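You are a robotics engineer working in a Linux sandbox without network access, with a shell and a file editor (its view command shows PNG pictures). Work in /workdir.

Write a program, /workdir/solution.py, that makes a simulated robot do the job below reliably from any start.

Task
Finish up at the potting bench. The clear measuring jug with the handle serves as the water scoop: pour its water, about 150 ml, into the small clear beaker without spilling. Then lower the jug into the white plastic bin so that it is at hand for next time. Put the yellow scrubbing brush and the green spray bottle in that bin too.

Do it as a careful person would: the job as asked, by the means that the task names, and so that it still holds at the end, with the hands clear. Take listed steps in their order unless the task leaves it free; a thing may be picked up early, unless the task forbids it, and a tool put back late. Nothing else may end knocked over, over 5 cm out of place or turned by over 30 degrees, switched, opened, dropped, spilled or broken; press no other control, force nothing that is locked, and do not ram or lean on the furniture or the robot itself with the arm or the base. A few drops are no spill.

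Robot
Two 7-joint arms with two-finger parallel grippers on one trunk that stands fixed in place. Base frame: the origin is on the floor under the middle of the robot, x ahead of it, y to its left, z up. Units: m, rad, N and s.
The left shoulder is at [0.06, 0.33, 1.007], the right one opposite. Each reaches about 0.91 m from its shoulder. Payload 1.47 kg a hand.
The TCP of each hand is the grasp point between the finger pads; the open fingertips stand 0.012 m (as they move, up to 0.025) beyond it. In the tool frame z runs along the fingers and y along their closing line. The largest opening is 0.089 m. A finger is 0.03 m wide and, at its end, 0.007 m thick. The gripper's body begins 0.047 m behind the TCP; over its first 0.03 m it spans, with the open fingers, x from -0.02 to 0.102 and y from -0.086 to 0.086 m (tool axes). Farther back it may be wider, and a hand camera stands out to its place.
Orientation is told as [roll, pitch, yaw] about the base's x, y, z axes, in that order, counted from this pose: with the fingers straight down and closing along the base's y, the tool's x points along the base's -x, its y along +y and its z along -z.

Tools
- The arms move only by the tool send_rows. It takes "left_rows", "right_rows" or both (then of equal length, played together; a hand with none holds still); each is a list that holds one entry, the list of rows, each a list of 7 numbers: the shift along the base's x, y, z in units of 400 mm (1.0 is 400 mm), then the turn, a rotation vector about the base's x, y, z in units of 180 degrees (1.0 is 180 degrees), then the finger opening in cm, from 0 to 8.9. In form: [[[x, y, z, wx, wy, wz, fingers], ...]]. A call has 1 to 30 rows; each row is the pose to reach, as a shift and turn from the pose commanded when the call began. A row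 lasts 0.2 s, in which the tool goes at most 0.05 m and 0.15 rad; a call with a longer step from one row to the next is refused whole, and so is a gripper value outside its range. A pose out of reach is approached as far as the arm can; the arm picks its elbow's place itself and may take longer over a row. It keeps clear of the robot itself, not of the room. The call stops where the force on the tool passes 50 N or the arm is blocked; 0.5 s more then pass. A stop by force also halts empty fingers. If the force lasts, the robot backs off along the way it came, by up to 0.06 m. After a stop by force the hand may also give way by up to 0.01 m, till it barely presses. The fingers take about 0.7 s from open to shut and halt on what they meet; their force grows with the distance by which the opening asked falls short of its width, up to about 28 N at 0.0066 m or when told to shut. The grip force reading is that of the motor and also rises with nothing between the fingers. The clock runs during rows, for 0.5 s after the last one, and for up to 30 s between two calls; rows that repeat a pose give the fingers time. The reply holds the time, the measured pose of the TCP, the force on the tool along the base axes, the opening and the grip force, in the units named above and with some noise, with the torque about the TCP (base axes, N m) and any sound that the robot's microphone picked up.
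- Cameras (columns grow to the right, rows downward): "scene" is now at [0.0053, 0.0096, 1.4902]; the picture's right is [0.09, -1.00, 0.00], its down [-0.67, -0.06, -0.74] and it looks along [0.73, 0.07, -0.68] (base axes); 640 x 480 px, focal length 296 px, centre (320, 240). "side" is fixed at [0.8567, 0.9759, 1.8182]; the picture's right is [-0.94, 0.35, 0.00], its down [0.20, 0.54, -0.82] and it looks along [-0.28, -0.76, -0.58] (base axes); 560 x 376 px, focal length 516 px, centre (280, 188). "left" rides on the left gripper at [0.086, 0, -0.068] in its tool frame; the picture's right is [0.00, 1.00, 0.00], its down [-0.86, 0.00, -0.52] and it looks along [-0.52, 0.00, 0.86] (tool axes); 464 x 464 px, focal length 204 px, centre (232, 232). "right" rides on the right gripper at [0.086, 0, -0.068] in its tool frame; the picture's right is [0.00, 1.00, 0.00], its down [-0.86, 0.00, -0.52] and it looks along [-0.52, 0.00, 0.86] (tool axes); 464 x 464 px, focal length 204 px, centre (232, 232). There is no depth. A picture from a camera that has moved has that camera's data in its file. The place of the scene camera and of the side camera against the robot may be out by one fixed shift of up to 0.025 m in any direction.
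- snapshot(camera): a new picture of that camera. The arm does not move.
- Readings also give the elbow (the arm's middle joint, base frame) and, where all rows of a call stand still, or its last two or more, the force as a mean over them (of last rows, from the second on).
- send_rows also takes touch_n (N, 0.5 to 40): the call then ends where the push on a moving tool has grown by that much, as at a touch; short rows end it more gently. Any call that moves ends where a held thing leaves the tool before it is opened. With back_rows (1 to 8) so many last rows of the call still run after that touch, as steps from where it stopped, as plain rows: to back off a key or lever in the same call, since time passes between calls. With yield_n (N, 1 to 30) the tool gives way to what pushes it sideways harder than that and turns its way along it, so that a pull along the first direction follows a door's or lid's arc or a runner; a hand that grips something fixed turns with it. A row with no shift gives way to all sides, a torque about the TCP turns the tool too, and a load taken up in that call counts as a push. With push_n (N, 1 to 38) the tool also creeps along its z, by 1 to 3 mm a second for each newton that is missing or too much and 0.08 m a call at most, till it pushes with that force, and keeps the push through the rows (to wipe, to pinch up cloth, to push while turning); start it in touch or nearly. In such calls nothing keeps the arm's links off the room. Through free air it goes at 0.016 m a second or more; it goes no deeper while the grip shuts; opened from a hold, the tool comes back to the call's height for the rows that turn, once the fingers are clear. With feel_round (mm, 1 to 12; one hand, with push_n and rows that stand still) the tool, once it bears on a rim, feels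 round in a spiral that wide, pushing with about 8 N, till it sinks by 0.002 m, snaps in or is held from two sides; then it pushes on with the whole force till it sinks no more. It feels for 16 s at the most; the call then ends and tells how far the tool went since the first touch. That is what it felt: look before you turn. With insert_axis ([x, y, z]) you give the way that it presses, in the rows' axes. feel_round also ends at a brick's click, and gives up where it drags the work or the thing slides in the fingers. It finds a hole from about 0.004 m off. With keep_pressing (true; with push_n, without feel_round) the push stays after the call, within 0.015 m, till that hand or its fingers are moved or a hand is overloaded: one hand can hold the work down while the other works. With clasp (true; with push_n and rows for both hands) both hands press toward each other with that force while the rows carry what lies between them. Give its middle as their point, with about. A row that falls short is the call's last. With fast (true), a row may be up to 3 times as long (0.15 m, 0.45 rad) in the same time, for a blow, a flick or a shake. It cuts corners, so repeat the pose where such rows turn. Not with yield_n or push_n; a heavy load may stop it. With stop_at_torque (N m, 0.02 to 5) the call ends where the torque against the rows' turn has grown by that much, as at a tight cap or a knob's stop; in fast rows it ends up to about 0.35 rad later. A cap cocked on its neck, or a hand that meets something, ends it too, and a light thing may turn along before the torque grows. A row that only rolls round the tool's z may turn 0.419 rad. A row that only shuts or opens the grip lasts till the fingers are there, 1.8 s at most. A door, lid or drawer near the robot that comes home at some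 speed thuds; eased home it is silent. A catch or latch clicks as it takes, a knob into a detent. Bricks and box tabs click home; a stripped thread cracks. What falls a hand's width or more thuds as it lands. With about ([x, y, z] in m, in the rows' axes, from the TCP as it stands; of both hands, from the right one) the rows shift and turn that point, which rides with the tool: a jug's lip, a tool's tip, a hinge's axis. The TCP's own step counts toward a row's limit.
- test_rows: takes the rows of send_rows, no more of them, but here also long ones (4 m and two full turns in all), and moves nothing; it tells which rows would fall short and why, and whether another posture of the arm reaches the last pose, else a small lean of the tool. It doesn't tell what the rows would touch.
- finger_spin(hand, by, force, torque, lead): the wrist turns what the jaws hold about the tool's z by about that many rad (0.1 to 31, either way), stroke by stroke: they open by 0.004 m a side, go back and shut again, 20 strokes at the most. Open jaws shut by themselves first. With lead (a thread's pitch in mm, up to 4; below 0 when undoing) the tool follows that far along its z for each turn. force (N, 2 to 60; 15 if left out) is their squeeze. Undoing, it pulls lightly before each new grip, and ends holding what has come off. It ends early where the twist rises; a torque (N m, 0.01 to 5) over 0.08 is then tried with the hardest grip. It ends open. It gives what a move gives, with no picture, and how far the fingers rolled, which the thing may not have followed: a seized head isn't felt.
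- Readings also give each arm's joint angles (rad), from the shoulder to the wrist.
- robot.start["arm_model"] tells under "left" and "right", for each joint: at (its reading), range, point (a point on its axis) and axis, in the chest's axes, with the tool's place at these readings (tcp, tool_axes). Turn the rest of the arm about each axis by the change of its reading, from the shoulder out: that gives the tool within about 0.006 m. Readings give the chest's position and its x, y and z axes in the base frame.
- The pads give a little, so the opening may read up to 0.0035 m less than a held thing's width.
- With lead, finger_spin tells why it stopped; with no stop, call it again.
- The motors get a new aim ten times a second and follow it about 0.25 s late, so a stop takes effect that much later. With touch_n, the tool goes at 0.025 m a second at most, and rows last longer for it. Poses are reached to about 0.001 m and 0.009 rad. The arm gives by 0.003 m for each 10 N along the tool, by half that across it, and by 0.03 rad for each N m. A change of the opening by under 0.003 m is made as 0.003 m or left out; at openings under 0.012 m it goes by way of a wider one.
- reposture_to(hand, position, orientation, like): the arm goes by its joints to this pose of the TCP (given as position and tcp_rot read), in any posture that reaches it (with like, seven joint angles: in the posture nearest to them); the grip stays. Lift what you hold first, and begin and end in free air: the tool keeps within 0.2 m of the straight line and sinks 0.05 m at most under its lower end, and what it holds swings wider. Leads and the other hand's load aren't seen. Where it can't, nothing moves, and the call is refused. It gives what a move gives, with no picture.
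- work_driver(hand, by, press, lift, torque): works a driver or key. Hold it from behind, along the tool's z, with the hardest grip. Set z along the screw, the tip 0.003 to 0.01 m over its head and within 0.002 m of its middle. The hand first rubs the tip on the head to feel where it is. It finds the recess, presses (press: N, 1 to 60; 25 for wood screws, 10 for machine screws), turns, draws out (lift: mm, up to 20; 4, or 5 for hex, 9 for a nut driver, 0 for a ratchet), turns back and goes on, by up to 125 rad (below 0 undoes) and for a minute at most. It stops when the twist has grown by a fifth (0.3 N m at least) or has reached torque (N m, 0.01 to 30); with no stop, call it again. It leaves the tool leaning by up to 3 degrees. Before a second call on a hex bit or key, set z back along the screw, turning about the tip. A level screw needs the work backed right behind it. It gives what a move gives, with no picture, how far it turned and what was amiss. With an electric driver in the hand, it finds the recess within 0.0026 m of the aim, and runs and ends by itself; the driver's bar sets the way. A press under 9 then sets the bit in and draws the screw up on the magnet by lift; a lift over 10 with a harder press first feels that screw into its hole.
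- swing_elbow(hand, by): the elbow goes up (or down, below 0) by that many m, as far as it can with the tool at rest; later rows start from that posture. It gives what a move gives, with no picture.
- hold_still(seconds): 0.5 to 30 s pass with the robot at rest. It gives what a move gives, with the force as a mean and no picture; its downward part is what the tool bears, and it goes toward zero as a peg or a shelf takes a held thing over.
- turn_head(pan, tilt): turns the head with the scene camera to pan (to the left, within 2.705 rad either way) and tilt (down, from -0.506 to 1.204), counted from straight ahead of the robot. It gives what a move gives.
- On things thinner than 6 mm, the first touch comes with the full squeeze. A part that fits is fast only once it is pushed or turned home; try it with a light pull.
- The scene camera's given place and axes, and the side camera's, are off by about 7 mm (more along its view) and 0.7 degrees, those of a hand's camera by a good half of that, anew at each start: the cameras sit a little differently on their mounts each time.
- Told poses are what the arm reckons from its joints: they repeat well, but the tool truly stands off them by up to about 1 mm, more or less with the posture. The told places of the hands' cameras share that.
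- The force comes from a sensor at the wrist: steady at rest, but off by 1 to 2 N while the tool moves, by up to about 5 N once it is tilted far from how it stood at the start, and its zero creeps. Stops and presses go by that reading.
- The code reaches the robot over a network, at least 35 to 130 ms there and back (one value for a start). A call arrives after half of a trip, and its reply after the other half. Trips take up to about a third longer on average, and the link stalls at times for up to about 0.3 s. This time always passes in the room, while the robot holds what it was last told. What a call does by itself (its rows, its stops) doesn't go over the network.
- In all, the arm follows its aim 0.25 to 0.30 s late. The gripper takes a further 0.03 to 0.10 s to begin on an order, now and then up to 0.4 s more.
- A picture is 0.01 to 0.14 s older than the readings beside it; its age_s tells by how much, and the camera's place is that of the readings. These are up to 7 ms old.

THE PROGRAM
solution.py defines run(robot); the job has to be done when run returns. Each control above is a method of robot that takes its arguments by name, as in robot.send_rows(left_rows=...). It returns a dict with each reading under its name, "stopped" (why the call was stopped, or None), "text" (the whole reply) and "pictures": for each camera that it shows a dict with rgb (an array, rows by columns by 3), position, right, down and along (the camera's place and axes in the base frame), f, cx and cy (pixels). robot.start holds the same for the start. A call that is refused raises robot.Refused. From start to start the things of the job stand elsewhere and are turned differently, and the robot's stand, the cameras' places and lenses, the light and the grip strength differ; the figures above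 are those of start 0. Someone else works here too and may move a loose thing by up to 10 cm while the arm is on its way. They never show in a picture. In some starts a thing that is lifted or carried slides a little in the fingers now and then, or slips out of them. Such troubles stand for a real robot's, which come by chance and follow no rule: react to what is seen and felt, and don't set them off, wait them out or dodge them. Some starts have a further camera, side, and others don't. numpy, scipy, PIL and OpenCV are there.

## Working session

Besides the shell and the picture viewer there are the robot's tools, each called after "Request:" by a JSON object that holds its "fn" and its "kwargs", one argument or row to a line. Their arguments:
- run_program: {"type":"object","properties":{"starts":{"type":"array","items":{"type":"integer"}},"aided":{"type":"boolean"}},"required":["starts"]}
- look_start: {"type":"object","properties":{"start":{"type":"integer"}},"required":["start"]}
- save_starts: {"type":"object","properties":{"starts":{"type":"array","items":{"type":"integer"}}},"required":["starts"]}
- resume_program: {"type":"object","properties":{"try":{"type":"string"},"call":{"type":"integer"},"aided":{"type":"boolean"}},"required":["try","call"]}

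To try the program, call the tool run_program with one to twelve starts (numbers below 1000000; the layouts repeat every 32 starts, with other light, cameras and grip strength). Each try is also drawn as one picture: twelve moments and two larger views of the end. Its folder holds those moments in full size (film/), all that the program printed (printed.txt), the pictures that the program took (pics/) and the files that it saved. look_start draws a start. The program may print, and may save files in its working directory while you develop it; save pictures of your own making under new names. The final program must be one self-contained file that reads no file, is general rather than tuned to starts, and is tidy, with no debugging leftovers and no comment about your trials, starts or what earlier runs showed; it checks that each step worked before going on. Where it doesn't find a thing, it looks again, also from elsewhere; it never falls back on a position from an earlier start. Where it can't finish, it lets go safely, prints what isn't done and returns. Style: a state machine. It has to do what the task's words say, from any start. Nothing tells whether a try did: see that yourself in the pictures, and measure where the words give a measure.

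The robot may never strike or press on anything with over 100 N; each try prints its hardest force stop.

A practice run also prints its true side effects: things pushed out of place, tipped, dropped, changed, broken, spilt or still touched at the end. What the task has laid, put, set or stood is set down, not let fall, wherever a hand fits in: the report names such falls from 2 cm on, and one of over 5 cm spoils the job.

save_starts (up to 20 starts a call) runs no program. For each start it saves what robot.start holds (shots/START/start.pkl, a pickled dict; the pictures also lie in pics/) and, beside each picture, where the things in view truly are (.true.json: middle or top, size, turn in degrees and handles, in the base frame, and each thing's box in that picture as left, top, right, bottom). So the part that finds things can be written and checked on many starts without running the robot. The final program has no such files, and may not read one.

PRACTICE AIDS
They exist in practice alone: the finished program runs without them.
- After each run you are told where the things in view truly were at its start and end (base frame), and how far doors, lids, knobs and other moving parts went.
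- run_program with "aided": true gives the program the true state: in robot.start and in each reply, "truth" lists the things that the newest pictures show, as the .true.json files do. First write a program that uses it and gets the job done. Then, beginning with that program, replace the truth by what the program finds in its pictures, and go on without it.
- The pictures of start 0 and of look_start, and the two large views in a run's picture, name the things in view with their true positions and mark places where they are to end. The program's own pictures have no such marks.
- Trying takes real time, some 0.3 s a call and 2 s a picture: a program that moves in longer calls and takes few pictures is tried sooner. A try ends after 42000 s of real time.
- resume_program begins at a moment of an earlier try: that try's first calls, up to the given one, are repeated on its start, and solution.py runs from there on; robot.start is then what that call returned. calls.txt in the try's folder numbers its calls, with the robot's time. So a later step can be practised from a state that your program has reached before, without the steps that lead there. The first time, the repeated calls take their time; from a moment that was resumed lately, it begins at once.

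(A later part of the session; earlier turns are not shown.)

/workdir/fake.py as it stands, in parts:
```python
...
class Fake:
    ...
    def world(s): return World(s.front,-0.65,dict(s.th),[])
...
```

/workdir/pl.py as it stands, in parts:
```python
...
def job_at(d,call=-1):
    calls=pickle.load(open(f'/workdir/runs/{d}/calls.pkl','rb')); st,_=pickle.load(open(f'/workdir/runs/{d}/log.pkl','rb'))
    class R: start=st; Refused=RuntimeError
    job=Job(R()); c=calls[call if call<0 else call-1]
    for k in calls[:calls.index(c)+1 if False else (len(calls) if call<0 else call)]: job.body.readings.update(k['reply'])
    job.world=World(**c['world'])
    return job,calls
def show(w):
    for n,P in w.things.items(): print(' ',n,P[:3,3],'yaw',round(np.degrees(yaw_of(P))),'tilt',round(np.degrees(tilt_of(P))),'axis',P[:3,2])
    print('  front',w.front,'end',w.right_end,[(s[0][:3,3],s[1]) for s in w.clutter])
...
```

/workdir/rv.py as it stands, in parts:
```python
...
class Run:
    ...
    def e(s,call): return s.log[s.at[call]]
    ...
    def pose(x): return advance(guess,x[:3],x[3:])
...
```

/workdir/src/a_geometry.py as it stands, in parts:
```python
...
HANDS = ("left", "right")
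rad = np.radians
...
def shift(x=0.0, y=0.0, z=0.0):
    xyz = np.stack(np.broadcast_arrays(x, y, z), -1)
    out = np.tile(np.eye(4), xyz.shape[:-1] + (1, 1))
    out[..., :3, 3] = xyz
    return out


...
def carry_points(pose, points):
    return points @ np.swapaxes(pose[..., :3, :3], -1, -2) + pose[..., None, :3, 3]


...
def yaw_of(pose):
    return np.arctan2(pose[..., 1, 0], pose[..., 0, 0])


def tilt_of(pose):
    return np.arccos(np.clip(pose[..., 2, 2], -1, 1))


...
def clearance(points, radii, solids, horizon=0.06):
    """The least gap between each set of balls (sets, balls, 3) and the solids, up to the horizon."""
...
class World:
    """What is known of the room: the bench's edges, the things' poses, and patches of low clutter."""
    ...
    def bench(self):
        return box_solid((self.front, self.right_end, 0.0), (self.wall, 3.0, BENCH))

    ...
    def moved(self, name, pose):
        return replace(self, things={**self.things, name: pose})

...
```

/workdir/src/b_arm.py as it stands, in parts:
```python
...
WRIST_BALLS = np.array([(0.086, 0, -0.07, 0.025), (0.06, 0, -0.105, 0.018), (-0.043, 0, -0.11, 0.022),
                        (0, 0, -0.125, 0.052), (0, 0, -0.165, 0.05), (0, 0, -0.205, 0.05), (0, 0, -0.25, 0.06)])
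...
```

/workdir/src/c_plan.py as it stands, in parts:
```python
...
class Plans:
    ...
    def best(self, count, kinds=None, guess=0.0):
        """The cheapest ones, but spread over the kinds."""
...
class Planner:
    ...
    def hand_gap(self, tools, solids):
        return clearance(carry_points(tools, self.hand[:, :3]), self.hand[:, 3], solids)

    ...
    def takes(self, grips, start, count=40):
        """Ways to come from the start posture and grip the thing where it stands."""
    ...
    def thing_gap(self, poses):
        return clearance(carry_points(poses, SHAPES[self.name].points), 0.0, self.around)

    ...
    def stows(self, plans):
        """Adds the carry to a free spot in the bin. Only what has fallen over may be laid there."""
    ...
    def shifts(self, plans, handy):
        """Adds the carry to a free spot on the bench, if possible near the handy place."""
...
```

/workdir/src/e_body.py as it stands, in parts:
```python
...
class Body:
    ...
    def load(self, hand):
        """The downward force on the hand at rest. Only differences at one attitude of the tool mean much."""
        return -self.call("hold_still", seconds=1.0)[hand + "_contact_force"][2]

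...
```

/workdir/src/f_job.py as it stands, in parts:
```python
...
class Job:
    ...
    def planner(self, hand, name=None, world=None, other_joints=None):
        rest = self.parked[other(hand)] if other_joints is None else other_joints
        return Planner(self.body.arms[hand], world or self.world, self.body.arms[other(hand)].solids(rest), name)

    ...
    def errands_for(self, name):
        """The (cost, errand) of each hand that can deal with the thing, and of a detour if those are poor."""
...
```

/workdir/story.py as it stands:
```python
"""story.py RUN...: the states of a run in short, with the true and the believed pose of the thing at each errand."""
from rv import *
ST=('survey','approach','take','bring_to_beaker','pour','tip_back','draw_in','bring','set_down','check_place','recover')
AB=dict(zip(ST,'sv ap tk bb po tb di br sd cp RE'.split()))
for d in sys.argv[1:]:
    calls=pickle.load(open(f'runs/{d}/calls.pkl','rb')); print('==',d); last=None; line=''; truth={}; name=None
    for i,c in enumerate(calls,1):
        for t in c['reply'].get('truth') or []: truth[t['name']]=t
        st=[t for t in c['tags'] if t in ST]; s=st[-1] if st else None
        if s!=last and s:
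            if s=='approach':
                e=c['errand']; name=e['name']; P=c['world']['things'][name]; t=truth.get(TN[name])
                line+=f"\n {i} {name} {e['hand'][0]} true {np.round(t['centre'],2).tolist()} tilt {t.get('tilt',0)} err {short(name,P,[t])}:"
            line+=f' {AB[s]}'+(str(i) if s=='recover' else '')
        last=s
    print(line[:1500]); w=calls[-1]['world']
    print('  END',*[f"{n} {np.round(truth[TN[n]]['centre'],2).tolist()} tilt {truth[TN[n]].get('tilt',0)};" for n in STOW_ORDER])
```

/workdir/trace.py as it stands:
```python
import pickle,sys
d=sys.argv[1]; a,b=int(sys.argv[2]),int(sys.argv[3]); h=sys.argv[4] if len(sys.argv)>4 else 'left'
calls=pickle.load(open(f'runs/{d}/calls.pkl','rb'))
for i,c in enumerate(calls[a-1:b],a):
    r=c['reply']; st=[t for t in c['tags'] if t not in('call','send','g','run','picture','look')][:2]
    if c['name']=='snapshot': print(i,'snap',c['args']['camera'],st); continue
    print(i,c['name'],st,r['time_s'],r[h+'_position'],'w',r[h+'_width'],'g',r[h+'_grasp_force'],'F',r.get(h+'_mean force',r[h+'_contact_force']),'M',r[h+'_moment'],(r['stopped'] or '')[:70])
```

```bash
cd /workdir && for s in 011_start35 011_start38 011_start40; do echo $s; grep -B6 -A6 "left the tool" runs/$s/printed.txt | cut -c1-170; done; export OMP_NUM_THREADS=1; python3 story.py 015_start1 015_start4 016_start31 017_start22 017_start23 017_start24 017_start25 017_start27 017_start28 017_start0 017_start16| cut -c1-200
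```

```text
011_start35
   bottle [(np.float64(1.5), 'left', False), (np.float64(2.0), 'right', False)]
185 s: approach
202 s: take
   width 0.032 0.027 27.8 [-0.8, 0.2, -0.5]
   width 0.032
   in hand bottle True off [ 0.001  0.001 -0.001] yaw 0 tilt 0 0 w 0.032
  trouble: the left hand was stopped: stopped in row 4 (left hand): the held thing left the tool; the commanded pose is now the measured one
212 s: recover
    0.024 {'name': 'plant mister', 'centre': [0.707, 0.175, 1.013], 'size': [0.099, 0.052, 0.225], 'yaw': -149.0, 'tilt': 0, 'foot_top_z': [0.9, 1.125]}
   in hand bottle True off [-0.001  0.001 -0.028] yaw 1 tilt 0 0 w 0.024
212 s: bring
   stow cost 2.1800583014555426
   in hand bottle True off [ 0.001 -0.    -0.   ] yaw 1 tilt 0 0 w 0.024
011_start38
   width 0.0242 0.027 28.0 [-1.2, 1.0, 3.0]
   in hand bottle True off [-0.001 -0.    -0.003] yaw 0 tilt 0 0 w 0.0242
   weight 5.5
   in hand bottle True off [-0.001 -0.001 -0.002] yaw 0 tilt 0 0 w 0.0242
192 s: bring
   stow cost 1.3494730055269855
  trouble: the left hand was stopped: stopped in row 7 (left hand): the held thing left the tool; the commanded pose is now the measured one
194 s: recover
    0.0 {'name': 'plant mister', 'centre': [0.522, 0.066, 0.925], 'size': [0.099, 0.052, 0.225], 'yaw': -70.0, 'tilt': 93, 'foot_top_z': [0.89, 0.96]}
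199 s: survey
TILTED {'name': 'plant mister', 'centre': [0.52, 0.065, 0.922], 'size': [0.099, 0.052, 0.225], 'yaw': -69.0, 'tilt': 95, 'foot_top_z': [0.886, 0.959]}
209 s: choose
209 s: choose
011_start40
   in hand jug True off [ 0.001 -0.001  0.   ] yaw -4 tilt 20 20 w 0.0053
   in hand jug True off [-0.029 -0.003 -0.039] yaw -10 tilt 29 45 w 0.0046
   poured 0.5999999999999996
   in hand jug True off [-0.002 -0.005 -0.001] yaw -6 tilt 18 20 w 0.0035
80 s: bring
   stow cost 10.469298068873151
  trouble: the left hand was stopped: stopped in row 21 (left hand): the held thing left the tool; the commanded pose is now the measured one
94 s: recover
   TRUTH CHANGED bin [0.747, -0.243, 0.95] 93.0 -> [0.749, -0.253, 0.95] 93.0 0 at 94.0
    0.0 {'name': 'measuring jug', 'centre': [0.624, 0.062, 0.949], 'size': [0.173, 0.12, 0.145], 'yaw': 153.0, 'tilt': 87, 'foot_top_z': [0.852, 1.047], 'handles': [[0.56
99 s: survey
TILTED {'name': 'measuring jug', 'centre': [0.625, 0.066, 0.948], 'size': [0.173, 0.12, 0.145], 'yaw': 155.0, 'tilt': 86, 'foot_top_z': [0.851, 1.046], 'handles': [[0.562
109 s: choose
== 015_start1
 sv
 9 jug l true [0.52, 0.22, 0.97] tilt 0 err 5/0: ap tk bb po tb br sd sv
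 58 brush r true [0.61, -0.43, 0.94] tilt 0 err 4/0: ap RE65 sv
 74 brush r true [0.58, -0.48, 0.94] tilt 0 err 3/0: ap tk br RE90 sv
 100 brush r true [0.58, -0.48, 0.94] tilt 0 err 3/0: ap tk br sd sv
 134 bottle l true [0.78, 0.19, 1.01] tilt 0 err 6/0: ap tk br sd sv
  END jug [0.7, -0.1, 0.98] tilt 0; brush [0.83, -0.2, 0.95] tilt 0; bottle [0.64, -0.22, 1.02] tilt 0;
== 015_start4
 sv
 9 jug l true [0.64, 0.12, 0.97] tilt 0 err 3/0: ap tk bb po tb br RE45
  END jug [0.66, -0.16, 0.98] tilt 0; brush [0.47, -0.21, 0.94] tilt 0; bottle [0.79, 0.37, 1.01] tilt 0;
== 016_start31
 sv
 9 jug l true [0.42, 0.18, 0.97] tilt 0 err 1/0: ap tk bb po tb br sd sv
 59 brush r true [0.42, -0.2, 0.94] tilt 0 err 4/0: ap tk br RE75 sv
  END jug [0.64, -0.05, 0.98] tilt 0; brush [0.17, -0.24, 0.03] tilt 106; bottle [0.86, 0.16, 1.01] tilt 0;
== 017_start22
 sv
 9 jug l true [0.37, 0.18, 0.97] tilt 0 err 1/0: ap tk bb po tb di br RE45 sv
 55 jug l true [0.48, 0.07, 0.95] tilt 86 err 3/1: ap tk di br sd cp sv
 93 brush r true [0.37, -0.5, 0.94] tilt 0 err 4/0: ap RE100 sv
 109 brush r true [0.4, -0.57, 0.94] tilt 0 err 3/0: ap tk di br RE131 sv
 162 bottle r true [0.67, 0.13, 1.01] tilt 0 err 2/0: ap tk di br RE184 sv
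  END jug [0.66, -0.23, 0.98] tilt 0; brush [0.71, -0.92, 0.03] tilt 106; bottle [0.8, 0.03, 0.95] tilt 90;
== 017_start23
 sv
 9 jug l true [0.53, 0.27, 0.97] tilt 0 err 2/0: ap tk bb po tb di br RE47 br sd cp sv
 70 brush r true [0.45, -0.32, 0.94] tilt 0 err 3/0: ap tk di br RE92 sv
 102 brush r true [0.57, -0.26, 0.94] tilt 0 err 3/0: ap tk di br sd cp sv
 138 bottle l true [0.76, 0.25, 1.01] tilt 0 err 5/0: ap tk di br RE160 br sd cp sv
  END jug [0.55, 0.03, 0.98] tilt 0; brush [0.72, 0.05, 0.95] tilt 0; bottle [0.3, 0.33, 1.23] tilt 37;
== 017_start24
 sv
 9 jug r true [0.42, 0.24, 0.97] tilt 0 err 3/0: ap tk bb po tb br RE44 sv
 54 brush r true [0.4, -0.31, 0.94] tilt 0 err 2/0: ap tk di br RE76 sv
 107 bottle l true [0.7, 0.23, 1.01] tilt 0 err 3/0: ap tk di br RE130 sv
 140 bottle l true [0.65, 0.18, 1.01] tilt 0 err 2/0: ap tk di br sd cp sv
  END jug [0.51, 0.25, 0.95] tilt 86; brush [0.19, -0.79, 0.04] tilt 170; bottle [0.61, -0.04, 1.02] tilt 0;
== 017_start25
 sv
 9 jug l true [0.49, 0.35, 0.97] tilt 0 err 1/0: ap tk bb po tb di br RE45 sv
 76 jug l true [0.29, 0.33, 0.05] tilt 86 err 902/4: ap RE81 sv
 105 jug l true [0.29, 0.33, 0.05] tilt 86 err 903/4: ap RE111 sv
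 121 brush r true [0.55, -0.36, 0.94] tilt 0 err 6/0: ap tk di br RE143 sv
 153 bottle l true [0.8, 0.36, 1.01] tilt 0 err 6/0: ap tk di br RE175 br sd cp sv
 213 bottle l true [0.44, 0.52, 1.2] tilt 36 err 257/69: ap RE218 sv
 228 bottle l true [0.62, 0.3, 0.92] tilt 95 err 3/1: ap tk di br RE246 sv
 256 bottle l true [0.59, 0.14, 0.92] tilt 95 err 2/2: ap RE271 sv
  END jug [0.29, 0.33, 0.05] tilt 86; brush [0.64, -0.4, 0.93] tilt 106; bottle [0.59, 0.14, 0.92] tilt 95;
== 017_start27
 sv
 9 jug l true [0.42, 0.18, 0.97] tilt 0 err 3/0: ap tk sd cp sv
 38 jug l true [0.43, 0.18, 0.97] tilt 0 err 3/0: ap tk bb po tb di br RE74 sv
 84 jug l true [0.45, 0.18, 0.95] tilt 86 err 3/0: ap tk br sd cp sv
 121 jug r true [0.42, 0.19, 0.97] tilt 0 err 4/0: ap tk di br sd cp sv
 157 brush r true [0.45, -0.22, 0.94] tilt 0 err 4/0: ap tk di br RE179 sv
 190 bottle r true [0.59, 0.27, 1.01] tilt 0 err 3/0: ap tk di br RE212 sv
  END jug [0.73, -0.22, 0.98] tilt 0; brush [0.47, -0.3, 0.93] tilt 106; bottle [0.63, 0.36, 0.92] tilt 95;
== 017_start28
 sv
 9 jug r true [0.5, 0.25, 0.97] tilt 0 err 4/0: ap tk bb po tb di br RE46 sv
 56 jug l true [0.59, 0.18, 0.95] tilt 86 err 5/-1: ap tk br sd cp sv
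 92 jug r true [0.47, -0.02, 0.97] tilt 0 err 5/0: ap tk di br sd cp sv
 128 brush r true [0.49, -0.21, 0.94] tilt 0 err 3/0: ap tk di br RE150 sv
 160 brush r true [0.48, -0.07, 0.93] tilt 106 err 3/-2: ap tk di br sd cp sv
 198 bottle l true [0.73, 0.3, 1.01] tilt 0 err 7/0: ap tk br sd cp sv
 232 bottle r true [0.48, -0.04, 1.01] tilt 0 err 6/0: ap tk di br RE254 sv
  END jug [0.77, -0.26, 0.98] tilt 0; brush [0.83, -0.1, 0.93] tilt 106; bottle [0.53, 0.02, 0.92] tilt 95;
== 017_start0
 sv
 9 jug r true [0.42, 0.27, 0.97] tilt 0 err 3/0: ap tk bb po tb di br RE46 br sd cp sv
 69 brush r true [0.67, -0.31, 0.94] tilt 0 err 2/0: ap tk di br RE91 sv
 101 brush r true [0.65, -0.3, 0.94] tilt 0 err 2/0: ap tk di br sd cp sv
 137 bottle l true [0.66, 0.33, 1.01] tilt 0 err 2/0: ap tk di br RE160 sv
  END jug [0.74, 0.02, 0.98] tilt 0; brush [0.73, -0.11, 0.95] tilt 0; bottle [0.7, 0.46, 0.92] tilt 95;
== 017_start16
 sv
 9 jug l true [0.44, 0.28, 0.97] tilt 0 err 1/0: ap tk bb po tb di br RE45 sv
 69 brush r true [0.4, -0.28, 0.94] tilt 0 err 2/0: ap tk di br RE91 sv
 101 brush r true [0.56, -0.43, 0.94] tilt 0 err 3/0: ap tk di br sd cp sv
 137 bottle l true [0.7, 0.29, 1.01] tilt 0 err 1/0: ap tk di br RE160 br RE169 br sd cp sv
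 194 bottle l true [0.3, 0.33, 1.23] tilt 37 err 308/65: ap RE199 sv
 209 bottle r true [0.44, 0.13, 0.92] tilt 95 err 3/2: ap tk br RE229 br sd cp sv
 261 bottle l true [0.48, 0.16, 0.92] tilt 95 err 5/2: ap tk br sd cp sv
  END jug [0.72, 0.16, 0.95] tilt 86; brush [0.66, -0.05, 0.95] tilt 0; bottle [0.55, 0.23, 0.92] tilt 95;
```

```bash
cd /workdir && grep -H "^drop" runs/017_*/printed.txt | sed 's#runs/017_##; s#/printed.txt##' | grep brush; export OMP_NUM_THREADS=1; cat > k5.py <<'E'
from pl import *
for d in ('017_start22','017_start24','017_start25','017_start27','017_start29'):
    job,calls=job_at(d); print(d); show(job.world)
    fits=pickle.load(open(f'runs/{d}/fits.pkl','rb'))
    print([(f['call'],f['kind'],round(f['q'],2),np.round(f['pose'][:3,3],2).tolist(),round(np.degrees(tilt_of(f['pose'])))) for f in fits if f['name']=='brush'][-4:])
E
timeout 300 python3 k5.py
```

```text
start0:drop brush [ 0.63 -0.31  1.11] 170.6
start16:drop brush [ 0.55 -0.43  1.06] 199.7
start22:drop brush [ 0.59 -0.5   1.11] 244.1
start23:drop brush [ 0.54 -0.26  1.11] 162.6
start24:drop brush [ 0.54 -0.32  1.11] 158.3
start25:drop brush [ 0.59 -0.31  1.11] 314.9
start26:drop brush [ 0.6  -0.24  1.11] 183.1
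start27:drop brush [ 0.5  -0.22  1.15] 313.6
start28:drop brush [ 0.65 -0.21  1.11] 269.3
start29:drop brush [ 0.59 -0.31  1.11] 246.8
start31:drop brush [ 0.57 -0.44  1.09] 255.7
start7:drop brush [ 0.65 -0.28  1.11] 208.8
017_start22
  bin [ 0.694 -0.27   0.9  ] yaw -172 tilt 0 axis [0. 0. 1.]
  beaker [ 0.386 -0.101  0.9  ] yaw 147 tilt 0 axis [0. 0. 1.]
  jug [ 0.67  -0.213  0.904] yaw -120 tilt 0 axis [0. 0. 1.]
  brush [0.704 0.13  0.961] yaw 137 tilt 135 axis [-0.551 -0.45  -0.703]
  front 0.29800000000000015 end -0.7099999999999997 [(array([0.588, 0.57 , 0.92 ]), array([0.105, 0.135, 0.02 ]))]
[(140, 'anywhere', np.float64(0.0), [0.17, 0.53, 0.95], 112), (147, 'anywhere', np.float64(0.0), [0.44, -0.47, 0.94], 119), (154, 'anywhere', np.float64(0.0), [0.48, -0.87, 0.94], 118), (161, 'anywhere', np.float64(0.42), [0.7, 0.13, 0.96], 135)]
017_start24
  bin [ 0.685 -0.135  0.9  ] yaw -174 tilt 0 axis [0. 0. 1.]
  beaker [ 0.331 -0.114  0.9  ] yaw 153 tilt 0 axis [0. 0. 1.]
  jug [0.484 0.178 0.953] yaw 110 tilt 90 axis [0.937 0.349 0.005]
  bottle [ 0.612 -0.038  0.904] yaw -145 tilt 0 axis [0. 0. 1.]
  front 0.29400000000000015 end -0.6499999999999997 [(array([0.584, 0.625, 0.92 ]), array([0.105, 0.14 , 0.02 ]))]
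[(85, 'anywhere', np.float64(0.0), [0.21, 0.65, 0.95], 115), (92, 'anywhere', np.float64(0.0), [0.29, 0.69, 0.9], 0), (99, 'anywhere', np.float64(0.0), [0.27, -0.69, 0.9], 0), (106, 'anywhere', np.float64(0.0), [0.88, 0.08, 0.94], 96)]
017_start25
  bin [ 0.623 -0.15   0.9  ] yaw -173 tilt 0 axis [0. 0. 1.]
  beaker [ 0.389 -0.092  0.9  ] yaw -30 tilt 0 axis [0. 0. 1.]
  jug [ 0.507 -0.088  0.964] yaw -93 tilt 92 axis [-0.996  0.075 -0.04 ]
  brush [ 0.636 -0.32   0.936] yaw 173 tilt 102 axis [ 0.106  0.973 -0.203]
  bottle [0.589 0.026 0.921] yaw -175 tilt 83 axis [-0.071  0.991  0.114]
  front 0.3500000000000002 end -0.6599999999999997 [(array([0.64, 0.62, 0.92]), array([0.105, 0.135, 0.02 ]))]
[(135, 'hold', np.float64(0.99), [0.55, -0.36, 0.93], 0), (137, 'hold', np.float64(0.99), [0.55, -0.36, 0.95], 0), (152, 'anywhere', np.float64(0.8), [0.64, -0.32, 0.94], 102), (178, 'around', np.float64(0.62), [0.64, -0.32, 0.94], 102)]
017_start27
  bin [ 0.748 -0.231  0.9  ] yaw 165 tilt 0 axis [0. 0. 1.]
  beaker [ 0.409 -0.032  0.9  ] yaw -12 tilt 0 axis [0. 0. 1.]
  jug [ 0.737 -0.21   0.904] yaw -131 tilt 0 axis [0. 0. 1.]
  brush [ 0.446 -0.262  0.945] yaw 29 tilt 109 axis [ 0.456 -0.829 -0.325]
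  front 0.3420000000000002 end -0.6499999999999997 [(array([0.637, 0.615, 0.92 ]), array([0.1 , 0.14, 0.02]))]
[(163, 'around', np.float64(0.99), [0.45, -0.22, 0.9], 0), (171, 'hold', np.float64(0.99), [0.45, -0.22, 0.92], 0), (173, 'hold', np.float64(0.99), [0.48, -0.22, 0.95], 0), (189, 'anywhere', np.float64(0.75), [0.45, -0.26, 0.94], 109)]
017_start29
  bin [ 0.701 -0.106  0.9  ] yaw -89 tilt 0 axis [0. 0. 1.]
  bottle [0.63  0.423 0.9  ] yaw -177 tilt 0 axis [0. 0. 1.]
  beaker [ 0.426 -0.063  0.9  ] yaw 136 tilt 0 axis [0. 0. 1.]
  jug [ 0.658 -0.089  0.904] yaw 127 tilt 0 axis [0. 0. 1.]
  brush [ 0.577 -0.312  0.9  ] yaw -16 tilt 0 axis [0. 0. 1.]
  front 0.3460000000000002 end -0.6599999999999997 [(array([0.646, 0.625, 0.92 ]), array([0.105, 0.14 , 0.02 ]))]
[(127, 'around', np.float64(0.99), [0.57, -0.35, 0.9], 0), (135, 'hold', np.float64(0.99), [0.57, -0.35, 0.92], 0), (137, 'hold', np.float64(0.99), [0.56, -0.35, 0.95], 0), (152, 'anywhere', np.float64(0.95), [0.58, -0.31, 0.9], 0)]
```

```bash
cd /workdir && export OMP_NUM_THREADS=1; cat > k5.py <<'E'
from pl import *
for d,call in (('017_start25',153),('017_start27',190),('017_start29',153)):
    job,calls=job_at(d,call); print(d); show(job.world); job.stowed={'jug'}; job.times_emptied=1; job.water_out=1
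    p=job.planner('right','brush'); g=job.grips['brush']; pose=job.world.things['brush']
    tools=pose@np.array([x.tool for x in g])
    print('hand gap to room',np.round(1000*p.hand_gap(tools,p.room)).astype(int).tolist())
    print('to bench',np.round(1000*p.hand_gap(tools,[job.world.bench()])).astype(int).tolist())
    print('wrist',np.round(1000*clearance(carry_points(tools,WRIST_BALLS[:,:3]),WRIST_BALLS[:,3],p.room)).astype(int).tolist())
    for h in HANDS:
        t=job.planner(h,'brush').takes(g,job.lookout[h],10); print(h,len(t),t.choice if len(t) else '', len(job.planner(h,'brush').stows(t)) if len(t) else '')
E
timeout 300 python3 k5.py
```

```text
017_start25
  bin [ 0.704 -0.057  0.9  ] yaw 180 tilt 0 axis [0. 0. 1.]
  bottle [0.807 0.355 0.9  ] yaw -39 tilt 0 axis [0. 0. 1.]
  beaker [ 0.39  -0.092  0.9  ] yaw -30 tilt 0 axis [0. 0. 1.]
  jug [ 0.508 -0.097  0.955] yaw 97 tilt 89 axis [-0.994 -0.109  0.017]
  brush [ 0.636 -0.321  0.935] yaw 172 tilt 102 axis [ 0.119  0.972 -0.204]
  front 0.3500000000000002 end -0.6599999999999997 [(array([0.64, 0.62, 0.92]), array([0.105, 0.135, 0.02 ]))]
hand gap to room [-66, -45, -88, -65, -43, -87, -63, -42, -84, -59, -42, -78, -55, -42, -69, -63, -84, -42, -65, -87, -43, -66, -88, -45, -66, -85, -47, -65, -79, -49, -123, -115, -98, -123, -120, -107, -3, -5, -15, -3, -6, -6]
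to bench [-66, -45, -88, -65, -43, -87, -63, -42, -84, -59, -42, -78, -55, -42, -69, -63, -84, -42, -65, -87, -43, -66, -88, -45, -66, -85, -47, -65, -79, -49, -123, -115, -98, -123, -120, -107, 30, 28, 28, 30, 28, 28]
wrist [-94, -21, -164, -91, -18, -163, -84, -16, -154, -74, -61, -137, -62, -61, -113, -84, -154, -27, -91, -163, -18, -94, -164, -21, -93, -157, -26, -89, -141, -63, -293, -240, -184, -293, -285, -232, 43, 37, 20, 31, 38, 26]
left 0  
right 0  
017_start27
  bin [ 0.748 -0.231  0.9  ] yaw 165 tilt 0 axis [0. 0. 1.]
  bottle [0.581 0.261 0.9  ] yaw -117 tilt 0 axis [0. 0. 1.]
  beaker [ 0.409 -0.032  0.9  ] yaw -12 tilt 0 axis [0. 0. 1.]
  jug [ 0.737 -0.21   0.904] yaw -131 tilt 0 axis [0. 0. 1.]
  brush [ 0.446 -0.262  0.945] yaw 29 tilt 109 axis [ 0.456 -0.829 -0.325]
  front 0.3420000000000002 end -0.6499999999999997 [(array([0.637, 0.615, 0.92 ]), array([0.1 , 0.14, 0.02]))]
hand gap to room [-73, -50, -92, -74, -50, -93, -72, -50, -91, -69, -50, -86, -64, -50, -77, -72, -91, -50, -74, -93, -50, -73, -92, -50, -70, -87, -51, -66, -78, -51, -115, -110, -95, -115, -109, -88, 33, 31, 16, 33, 31, 31]
to bench [-73, -50, -92, -74, -50, -93, -72, -50, -91, -69, -50, -86, -64, -50, -77, -72, -91, -50, -74, -93, -50, -73, -92, -50, -70, -87, -51, -66, -78, -51, -115, -110, -95, -115, -109, -88, 33, 31, 31, 33, 31, 31]
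wrist [-117, -43, -184, -120, -42, -189, -116, -42, -183, -107, -41, -167, -94, -52, -143, -116, -183, -42, -120, -189, -42, -117, -184, -43, -110, -164, -43, -98, -109, -43, -132, -194, -219, -132, -112, -110, 60, 49, 19, 32, 60, 60]
left 0  
right 10 [40 36 39 37 36 39 40 37 40 36] 0
017_start29
  bin [ 0.701 -0.106  0.9  ] yaw -89 tilt 0 axis [0. 0. 1.]
  bottle [0.753 0.366 0.9  ] yaw 176 tilt 0 axis [0. 0. 1.]
  beaker [ 0.426 -0.063  0.9  ] yaw 136 tilt 0 axis [0. 0. 1.]
  jug [ 0.658 -0.089  0.904] yaw 127 tilt 0 axis [0. 0. 1.]
  brush [ 0.577 -0.312  0.9  ] yaw -16 tilt 0 axis [0. 0. 1.]
  front 0.3460000000000002 end -0.6599999999999997 [(array([0.646, 0.625, 0.92 ]), array([0.105, 0.14 , 0.02 ]))]
hand gap to room [-3, -16, 9, 0, -13, 9, 2, -10, 9, 3, -11, 9, 4, -14, 10, 2, 9, -10, 0, 9, -13, -3, 9, -16, -8, 9, -18, -12, 2, -18, -59, -59, -58, -59, -59, -58, -59, -59, -58, -59, -59, -58]
to bench [45, 36, 36, 47, 38, 38, 45, 36, 36, 45, 35, 35, 45, 36, 36, 45, 36, 36, 47, 38, 38, 45, 36, 36, 45, 35, 35, 45, 36, 36, -59, -59, -58, -59, -59, -58, -59, -59, -58, -59, -59, -58]
wrist [32, 23, 41, 35, 22, 48, 45, 31, 60, 53, 31, 60, 46, 23, 60, 58, 60, 37, 57, 60, 38, 49, 60, 33, 34, 49, 21, 22, 36, 9, -65, -63, -60, -65, -63, -60, -65, -63, -60, -65, -63, -60]
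left 0  
right 10 [19 22 16  8 25  5  2 22 19 16] 0
```

```bash
cd /workdir && python3 trace.py 017_start16 216 236 right | cut -c1-200; python3 trace.py 017_start16 268 282 left | cut -c1-200;  python3 trace.py 017_start25 235 246 left | cut -c1-200
```

```text
216 send_rows ['follow', 'follow'] 433.9 [0.4572, 0.1801, 0.9378] w 0.0884 g 0.1 F [0.4, -0.2, 0.5] M [-0.01, 0.05, 0.03] 
217 hold_still ['load', 'take'] 435.5 [0.4571, 0.1799, 0.9378] w 0.0884 g 0.1 F [0.58, -0.45, 0.32] M [0.0, 0.07, 0.05] 
218 send_rows ['set_fingers', 'take'] 437.1 [0.457, 0.18, 0.9378] w 0.0799 g 28.6 F [0.66, -0.44, 0.35] M [0.03, 0.05, 0.05] 
219 hold_still ['set_fingers', 'take'] 438.2 [0.457, 0.18, 0.9378] w 0.0799 g 28.3 F [0.71, -0.48, 0.34] M [0.02, 0.07, 0.06] 
220 snap right ['check_hold', 'take']
221 send_rows ['follow', 'follow'] 439.9 [0.4572, 0.1799, 0.9625] w 0.0799 g 28.0 F [0.9, -0.3, -4.7] M [0.04, 0.04, 0.07] 
222 hold_still ['load', 'take'] 441.5 [0.4575, 0.1798, 0.9625] w 0.0799 g 27.8 F [0.84, -0.3, -4.26] M [0.03, 0.07, 0.09] 
223 snap right ['check_hold', 'take']
224 send_rows ['follow', 'follow'] 446.3 [0.4404, 0.15, 1.0014] w 0.0799 g 26.6 F [-0.2, -0.3, -3.9] M [-0.12, -0.03, -0.04] 
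225 send_rows ['follow', 'follow'] 450.3 [0.4207, 0.1175, 1.002] w 0.0796 g 26.7 F [1.3, -0.8, -4.3] M [0.08, 0.19, 0.15] 
226 snap right ['check_hold', 'look_all_round']
227 snap left ['look_all_round', 'bring']
228 snap scene ['look_all_round', 'bring']
229 hold_still ['recover', '<module>'] 453.1 [0.4207, 0.1175, 1.0019] w 0.0796 g 26.4 F [0.86, -1.22, -4.02] M [0.14, 0.16, 0.18] 
230 snap right ['check_hold', 'look_all_round']
231 snap left ['look_all_round', 'recover']
232 snap scene ['look_all_round', 'recover']
233 send_rows ['follow', 'follow'] 458.4 [0.4219, 0.1177, 1.0034] w 0.0796 g 26.9 F [0.8, -1.1, -3.3] M [0.13, 0.18, 0.19] 
234 snap right ['check_hold', 'look_all_round']
235 snap left ['look_all_round', 'bring']
236 snap scene ['look_all_round', 'bring']
268 send_rows ['follow', 'follow'] 520.9 [0.4434, 0.1307, 0.9386] w 0.0887 g 0.0 F [0.9, 0.0, 0.8] M [0.03, 0.03, -0.06] 
269 hold_still ['load', 'take'] 522.5 [0.4431, 0.1309, 0.9382] w 0.0887 g 0.0 F [0.51, 0.15, 0.67] M [0.02, 0.01, -0.03] 
270 send_rows ['set_fingers', 'take'] 524.1 [0.4432, 0.131, 0.9382] w 0.0799 g 27.6 F [0.5, 0.12, 0.66] M [-0.01, 0.05, -0.02] 
271 hold_still ['set_fingers', 'take'] 525.2 [0.4432, 0.131, 0.9382] w 0.0799 g 28.2 F [0.5, 0.1, 0.69] M [0.01, 0.03, -0.03] 
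272 snap left ['check_hold', 'take']
273 send_rows ['follow', 'follow'] 526.9 [0.4433, 0.1311, 0.9637] w 0.0799 g 27.9 F [0.6, 0.2, -4.0] M [0.04, 0.04, -0.03] 
274 hold_still ['load', 'take'] 528.5 [0.4431, 0.131, 0.9636] w 0.0799 g 27.6 F [0.55, 0.04, -4.02] M [0.04, 0.03, -0.05] 
275 snap left ['check_hold', 'take']
276 send_rows ['follow', 'follow'] 533.6 [0.4217, 0.1171, 1.0026] w 0.0799 g 28.4 F [0.6, -0.7, -5.3] M [0.0, 0.2, 0.1] 
277 snap left ['check_hold', 'look_all_round']
278 snap right ['look_all_round', 'bring']
279 snap scene ['look_all_round', 'bring']
280 send_rows ['follow', 'follow'] 535.9 [0.4217, 0.1174, 0.9935] w 0.0799 g 28.2 F [0.7, -0.7, -5.2] M [-0.01, 0.2, 0.09] 
281 hold_still ['load', 'lower_until_borne'] 537.5 [0.4218, 0.1177, 0.9934] w 0.0799 g 28.3 F [0.67, -0.75, -5.14] M [-0.01, 0.19, 0.09] 
282 send_rows ['lower_until_borne', 'set_down'] 541.3 [0.4222, 0.1173, 0.9676] w 0.0799 g 28.0 F [0.7, -1.0, -3.5] M [-0.02, 0.18, 0.1] stopped in row 16 (left hand): the force on the tool changed by 
235 send_rows ['follow', 'follow'] 496.6 [0.6132, 0.3524, 0.9364] w 0.0889 g 0.1 F [0.0, 0.0, 0.4] M [-0.06, -0.03, -0.05] 
236 hold_still ['load', 'take'] 498.2 [0.6134, 0.3522, 0.9361] w 0.0889 g 0.0 F [0.05, 0.07, 0.3] M [-0.07, -0.02, -0.04] 
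237 send_rows ['set_fingers', 'take'] 499.7 [0.6134, 0.3522, 0.9361] w 0.0802 g 26.1 F [0.06, 0.02, 0.37] M [-0.04, -0.02, -0.03] 
238 hold_still ['set_fingers', 'take'] 500.8 [0.6134, 0.3521, 0.9361] w 0.0802 g 26.0 F [0.14, 0.05, 0.38] M [-0.09, -0.01, -0.05] 
239 snap left ['check_hold', 'take']
240 send_rows ['follow', 'follow'] 502.4 [0.6131, 0.3523, 0.9614] w 0.0802 g 26.0 F [-0.1, 0.0, -4.1] M [-0.05, -0.04, -0.06] 
241 hold_still ['load', 'take'] 503.9 [0.6131, 0.3524, 0.9613] w 0.0802 g 25.5 F [-0.03, -0.09, -4.24] M [-0.06, -0.04, -0.06] 
242 snap left ['check_hold', 'take']
243 send_rows ['follow', 'follow'] 507.4 [0.5828, 0.3529, 0.9783] w 0.0802 g 25.9 F [-0.1, -0.3, -4.0] M [-0.05, -0.04, -0.06] 
244 snap left ['check_hold', 'draw_in']
245 send_rows ['follow', 'follow'] 514.5 [0.6396, -0.0419, 1.107] w 0.0 g 20.7 F [0.0, -0.4, 0.1] M [0.05, -0.02, 0.02] stopped in row 22 (left hand): the held thing left the tool; the comma
246 hold_still ['recover', '<module>'] 516.1 [0.6393, -0.0419, 1.107] w 0.0 g 20.8 F [-0.22, -0.48, 0.3] M [0.07, -0.03, 0.04] 
```

```bash
cd /workdir && cat bs.py bs1.py fake.py sub.py
```

```text
"""bs.py MODE PART: how often the bottle can be stowed, over the layouts with other yaws (standing) or after falls."""
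from pl import *
from collections import Counter
def load(s):
    st=pickle.load(open(f'/workdir/shots/{s}/start.pkl','rb')); th={}
    for f in glob.glob(f'/workdir/shots/{s}/pics/*.true.json'):
        for t in json.load(open(f))['things']:
            if t['name'] in NAMES:
                n,dx=NAMES[t['name']]; th[n]=place(t['centre'][0],t['centre'][1],BENCH,rad(t['yaw']))@shift(dx,0,0)
    return st,th
FRONT=pickle.load(open('/workdir/v/front.pkl','rb'))
def job_of(s):
    st,th=load(s)
    class R: start=st; Refused=RuntimeError
    job=Job(R()); f=FRONT[s]; job.world=World(f,-0.65,th,[box_solid((f+0.18,0.48,0.9),(f+0.4,0.75,0.94))]); return job
if __name__=='__main__':
  for s in range(32): 
    j=job_of(s); t=j.world.things
    print(s,f'front {j.world.front:.2f}',*[f"{n[:3]} {t[n][0,3]:.2f},{t[n][1,3]:.2f},{np.degrees(yaw_of(t[n])):.0f}" for n in ('bottle','brush','bin','beaker')],sep=' | ')
from bs import *
mode,part=sys.argv[1],int(sys.argv[2]); rng=np.random.default_rng(part)
for s in range(part,32,2):
    job=job_of(s); job.times_emptied=1; job.water_out=1.5; job.stowed={'jug','brush'}
    w=job.world.without('jug').without('brush'); P=w.things['bottle']; out=[]
    for k in range(8):
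        if mode=='stand': Q=place(P[0,3],P[1,3],BENCH,rad(45*k+11*s%45))
        else:
            while True:
                Q=place(*(P[:2,3]+rng.normal(0,0.08,2)-(0.05,0)),BENCH,rng.uniform(-3.2,3.2))@SHAPES['bottle'].lying()[k%2]
                if clearance(carry_points(Q,SHAPES['bottle'].points)[None],0.0,w.obstacles(without='bottle'))[0]>0.002 and not w.within_walls('bottle',Q): break
        job.world=w.moved('bottle',Q); o=job.errands_for('bottle')
        c,e=min(o,key=lambda x:x[0]) if o else (99,None)
        G=job.grips[job.world.kind_of('bottle')]; gi=[i for i,g in enumerate(G) if e and g is e.grip]
        m=carry_points(Q,np.array([[0,0,0.058]]))[0]
        print(s,k,f'{length(np.abs(m[:2])-(0.06,0.33)):.2f} {c:.1f}',gi[0] if gi else -1,'regrip' if e and e.spot is not None else 'direct',round(np.degrees(yaw_of(Q))),flush=True)
"""Offline stand-in: kinematics + perfect eyes + injected troubles. usage: fake.py TROUBLE_LEVEL seeds..."""
import sys, pickle, json, glob, time, traceback
exec(open('/workdir/solution.py').read().split('_run = run')[0])
NAMES={'measuring jug':('jug',-0.015),'lab beaker':('beaker',0.002),'linen basket':('bin',0),'bench brush':('brush',0),'plant mister':('bottle',0.0075)}
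def load(s):
    st=pickle.load(open(f'/workdir/shots/{s}/start.pkl','rb')); th={}
    for f in glob.glob(f'/workdir/shots/{s}/pics/*.true.json'):
        for t in json.load(open(f))['things']:
            if t['name'] in NAMES:
                n,dx=NAMES[t['name']]; th[n]=place(t['centre'][0],t['centre'][1],BENCH,rad(t['yaw']))@shift(dx,0,0)
    return st,th
FRONT=pickle.load(open('/workdir/v/front.pkl','rb'))
class Fake:
    class Refused(Exception): pass
    def __init__(s,seed,level):
        s.start,s.th=load(seed%32); s.front=FRONT[seed%32]; s.rng=np.random.default_rng(seed); s.level=level
        s.arms={h:Arm(s.start,h) for h in HANDS}; s.q={h:np.array(s.start[h+'_joint angles']) for h in HANDS}
        s.w={h:0.0888 for h in HANDS}; s.held=None; s.water=1.5; s.ev=[]; s.n=0; s.rows=0; s.pics=0; s.min_gap=(1,'')
        s.budget={'slide':3,'slip':1,'move':1}
    def tool(s,h): return s.arms[h].forward(s.q[h][None])[0][0]
    def world(s): return World(s.front,-0.65,dict(s.th),[])
    def floor(s,n): return BENCH+BIN_FLOOR*s.world().within_walls(n,s.th[n],0.01)
    def reply(s,stopped=None):
        r={'stopped':stopped,'time_s':0}; s.n+=1
        for h in HANDS:
            T=s.tool(h); f=0
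            if s.held and s.held[1]==h:
                n=s.held[0]; f=-{'jug':1.7+s.water,'brush':1.5,'bottle':5}[n]+5000*max(0,s.floor(n)-SHAPES[n].lowest(s.th[n]))
            r.update({h+'_position':T[:3,3],h+'_tcp_rot':Rotation.from_matrix((T@invert(FINGERS_DOWN))[:3,:3]).as_euler('xyz'),h+'_joint angles':s.q[h].copy(),h+'_width':s.w[h],h+'_contact_force':[0,0,f]})
        return r
    def turn_head(s,**k): return s.reply()
    def hold_still(s,**k): return s.reply()
    def snapshot(s,camera): s.pics+=1; return {'pictures':{camera:None},'stopped':None}
    def reposture_to(s,hand,position,orientation,like):
        if s.rng.random()<0.03*s.level: raise s.Refused('no way')
        s.q[hand]=np.array(like); return s.reply()
    def chance(s,kind,p):
        if s.budget[kind]>0 and s.rng.random()<p*s.level: s.budget[kind]-=1; return True
    def free(s,n,P):
        w=s.world(); pts=carry_points(P,SHAPES[n].points)
        return clearance(pts[None],0.0,w.obstacles(without=n))[0]>0.004 and pts[:,0].min()>s.front
    def drop(s,n):
        P=s.th[n]; c=carry_points(P,SHAPES[n].middle)[0]; lie=s.rng.random()<0.6 and not (n=='jug' and s.water>0)
        for k in range(500):
            Q=place(*(c[:2]+s.rng.normal(0,0.01+0.0005*k,2)),BENCH,s.rng.uniform(-3.14,3.14) if lie else yaw_of(P))
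            if lie: Q=Q@SHAPES[n].lying()[s.rng.integers(2)]
            if s.free(n,Q) and (s.world().within_walls(n,Q) or not s.world().within_walls(n,Q,0.06)): break
        s.th[n]=Q; s.ev.append(f'SLIP {n}{" lying" if lie else ""}{" in bin" if s.world().in_bin(n) else ""}')
    def send_rows(s,left_rows=None,right_rows=None,touch_n=None):
        h='left' if left_rows else 'right'; rows=np.array((left_rows or right_rows)[0]); T0=s.tool(h); arm=s.arms[h]
        assert 1<=len(rows)<=30; steps=np.diff(np.vstack([np.zeros(6),rows[:,:6]]),axis=0)
        if length(steps[:,:3]).max()*0.4>0.05 or length(steps[:,3:]).max()*np.pi>0.19: s.ev.append('LONG ROW'); raise s.Refused('long row')
        for row in rows:
            s.rows+=1; T=advance(T0,row[:3]*0.4,row[3:6]*np.pi)
            for _ in range(3): s.q[h]=np.clip(s.q[h]+np.clip(arm.correction(s.q[h][None],T[None])[0][0],-0.4,0.4),*np.array(s.start['arm_model'][h]['range']).T)
            T=s.tool(h); f=row[6]/100
            if s.held and s.held[1]==h:
                n,_,hold=s.held
                if f>s.w[h]:
                    s.held=None; s.w[h]=f; gap=SHAPES[n].lowest(s.th[n])-s.floor(n)
                    if gap>0.003: s.ev.append(f'FALL {n} {gap:.3f}')
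                    P=s.th[n]
                    if not has_fallen(P): s.th[n]=place(P[0,3],P[1,3],s.floor(n),yaw_of(P))
                    continue
                s.th[n]=T@invert(hold); low=SHAPES[n].lowest(s.th[n])-s.floor(n)
                if n=='jug' and tilt_of(s.th[n])>rad(80) and s.water and not has_fallen(s.picked):
                    s.water=0; off=length((carry_points(s.th[n],JUG_LIP[None])[0]-s.th['beaker'][:3,3])[:2])
                    if off>0.03: s.ev.append(f'SPILL {off:.3f}')
                if low>0.02 and s.chance('slide',0.004):
                    d=min(low,s.rng.choice([0.005,0.008,0.02])); s.held=(n,h,shift(*s.picked[2,:3]*d)@hold@turn_y(s.rng.normal(0,0.06 if n=='jug' else 0.02))); s.th[n]=T@invert(s.held[2]); s.ev.append(f'slide {n} {d:.3f}')
                if low>0.02 and tilt_of(s.th[n])<rad(25) and s.chance('slip',0.005):
                    s.held=None; s.w[h]=0; s.drop(n); return s.reply('the held thing left the tool')
                if touch_n and low<0: return s.reply('touch')
            else:
                s.w[h]=f
                if f==0:
                    for n,gs in (('jug',jug_grips()+pouring_grips()),('brush',brush_grips()),("bottle",bottle_grips()+lying_bottle_grips())):
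                        for g in gs:
                            if not s.held and not has_moved(s.th[n]@g.tool,T,0.008,0.1): s.held=(n,h,invert(s.th[n])@T); s.w[h]=g.width; s.picked=s.th[n]
            if s.chance('move',0.002):
                n=s.rng.choice(list(s.th)); w=s.world()
                if not (s.held and s.held[0]==n) and (n=='bin' or not w.in_bin(n)) and length(s.th[n][:3,3]-T[:3,3])>0.16 and not (n=='beaker' and tilt_of(s.th['jug'])>rad(50)):
                    inside=[m for m in s.th if m!='bin' and w.in_bin(m)] if n=='bin' else []
                    for _ in range(30):
                        a=s.rng.uniform(0,6.3); D=shift(0.08*np.cos(a),0.08*np.sin(a))
                        pts=carry_points(D@s.th[n],SHAPES[n].points); o=w
                        for m in inside: o=o.without(m)
                        if clearance(pts[None],0.0,o.obstacles(without=n))[0]>0.02 and pts[:,0].min()>s.front and not(s.held and s.held[0] in inside):
                            for m in [n]+inside: s.th[m]=D@s.th[m]
                            s.ev.append(f'move {n}'); break
        return s.reply()
class Eyes:
    def __init__(s,body): s.body=body
    def look(s,*names): return [s.body.picture(n) for n in names or range(3)]
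    def get_bearings(s,views): return replace(R.world(),clutter=[box_solid((R.front+0.15,0.5,0.9),(R.front+0.45,0.75,0.94))])
class Finder:
    def __init__(s,name,views,world,look=None): s.name=name
    def near(s,pose): return R.th[s.name]
    def around(s,pose): return R.th[s.name] if length((pose-R.th[s.name])[:2,3])<0.14 and has_fallen(pose)==has_fallen(R.th[s.name]) else None
    def anywhere(s,may_lie): return R.th[s.name]
    def as_seen(s,tool,hold): return hold
    def slide(s,tool,seen): return invert(R.held[2])@seen if R.held and has_moved(seen,R.held[2],0.003,0.03) else np.eye(4)
import io, contextlib
for seed in map(int,sys.argv[2:]):
    R=Fake(seed,float(sys.argv[1])); t0=time.time(); out=io.StringIO(); job=Job(R); costs=[]
    def spar(name,ways,world,count=12,f=job.sparing):
        t=time.time(); r=f(name,ways,world,count)
        if count==12 and job.errand: costs.append(f'{r[1].cost[0]:.1f}/{r[0]:.0f}({time.time()-t:.0f}s)')
        return r
    job.sparing=spar
    with contextlib.redirect_stdout(out):
        try: job.run()
        except Exception: print('CRASH',traceback.format_exc())
    w=R.world(); ok=all(w.in_bin(n) for n in STOW_ORDER) and R.water==0
    lines=[l.replace('Trouble in ','')[:70] if 'Trouble' in l else l for l in out.getvalue().splitlines() if not l.startswith('Done')]
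    print(seed,'OK' if ok else 'FAIL',list(job.errands_begun.values()),['lying '+n for n in STOW_ORDER if has_fallen(R.th[n])],R.ev,*costs,f'calls {R.n} rows {R.rows} pics {R.pics} {time.time()-t0:.0f}s',*lines[:14],sep=' ',flush=True)
def sub(p,*pairs):
    p='/workdir/'+p; s=open(p).read()
    for a,b in pairs:
        if isinstance(a,tuple): a=s[s.index(a[0]):s.index(a[1],s.index(a[0]))]
        assert a in s,(p,a); s=s.replace(a,b)
    open(p,'w').write(s)
```

```bash
cd /workdir && export OMP_NUM_THREADS=1; cat > k5.py <<'E'
from pl import *
job,calls=job_at('017_start29',153); job.stowed={'jug'}; job.times_emptied=1; job.water_out=1
p=job.planner('right','brush'); g=job.grips['brush']; pose=job.world.things['brush']
print('thing gap',p.thing_gap(pose[None]))
t=p.takes(g,job.lookout['right'],10); print(t.cost)
for dz in (0.0,0.02,0.04,0.06,0.08,0.1): print(dz,p.thing_gap((shift(z=dz)@pose)[None]), np.round(1000*p.hand_gap(shift(z=dz)@pose@t.grip,p.room)))
s=p.shifts(t,(0.48,-0.13)); print(len(s)); s=p.stows(t); print(len(s))
E
timeout 300 python3 k5.py
```

```text
thing gap [0.015]
[4.635 4.637 4.774 4.814 4.864 4.966 5.217 4.732 4.779 4.893]
0.0 [0.015] [9. 9. 9. 9. 9. 9. 9. 9. 9. 9.]
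0.02 [0.015] [ 9.  9.  9.  9. 11.  9.  9.  9.  9.  9.]
0.04 [0.015] [ 9. 10. 10. 10. 11.  9. 10. 10.  9. 10.]
0.06 [0.015] [22. 21. 23. 23. 21. 22. 21. 21. 22. 23.]
0.08 [0.015] [41. 39. 40. 40. 39. 41. 39. 39. 41. 40.]
0.1 [0.015] [60. 58. 59. 59. 58. 60. 58. 58. 60. 59.]
200
0
```

```bash
cd /workdir && export OMP_NUM_THREADS=1; cat > k5.py <<'E'
from pl import *
job,calls=job_at('017_start29',153); job.stowed={'jug'}; job.times_emptied=1; job.water_out=1
print(job.errands_for('brush'))
p=job.planner('right','brush'); g=job.grips['brush']; pose=job.world.things['brush']
t=p.takes(g,job.lookout['right'],10)
ways=p.shifts(t,(0.48,-0.13)); ways=ways.best(8,np.round(yaw_of(ways.goal)/rad(60)))
for k in range(8):
    w=job.world.moved('brush',ways.goal[k]); q=job.planner('right','brush',w); tk=q.takes(g,job.lookout['right'],8)
    print(ways.goal[k][:3,3],round(np.degrees(yaw_of(ways.goal[k]))),ways.cost[k],tk.choice,len(q.stows(tk)),len(q.stows(q.takes(g,job.lookout['right'],40))))
for c in (92,121,140):
    w=World(**calls[c]['world']); print(c,w.things['jug'][:3,3],np.degrees(yaw_of(w.things['jug'])),w.things['bin'][:3,3]); e=calls[c]['errand']; print(e['goal'] is not None and (e['goal'][:3,3],np.degrees(yaw_of(e['goal']))),e['grip'][:3,2])
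E
timeout 300 python3 k5.py
```

```text
[]
[ 0.466 -0.32   0.9  ] -30 9.824839658092472 [21  6 18  3 15  0  9 24] 0 3
[ 0.426 -0.32   0.9  ] -90 9.8320914554474 [ 6 21 18  3  9 24  0 15] 0 4
[ 0.506 -0.36   0.9  ] 0 9.95923053088267 [21 18 15 24  3  0  6 21] 0 3
[ 0.426 -0.36   0.9  ] 60 10.189741738745456 [21  6  3 18 24  9 15  0] 0 3
[ 0.426 -0.36   0.9  ] 90 10.270080721742056 [ 6 21  3 18  9 24  0 15] 0 4
[ 0.466 -0.32   0.9  ] -30 9.83799632947764 [21  6 18  3 15  0  9 24] 0 3
[ 0.466 -0.36   0.9  ] 0 9.963084197173014 [21 18  3 15  6  9 21 18] 0 0
[ 0.426 -0.32   0.9  ] -90 10.077016716651775 [ 6 21 18  3  9 24  0 15] 0 4
92 [ 0.658 -0.089  0.904] 126.98063918657901 [ 0.701 -0.106  0.9  ]
False [ 0.5   -0.    -0.866]
121 [ 0.658 -0.089  0.904] 126.98063918657901 [ 0.701 -0.106  0.9  ]
False [ 0.5   -0.    -0.866]
140 [ 0.658 -0.089  0.904] 126.98063918657901 [ 0.701 -0.106  0.9  ]
(array([ 0.795, -0.152,  0.904]), np.float64(60.59969779671563)) [ 0.5   -0.    -0.866]
```

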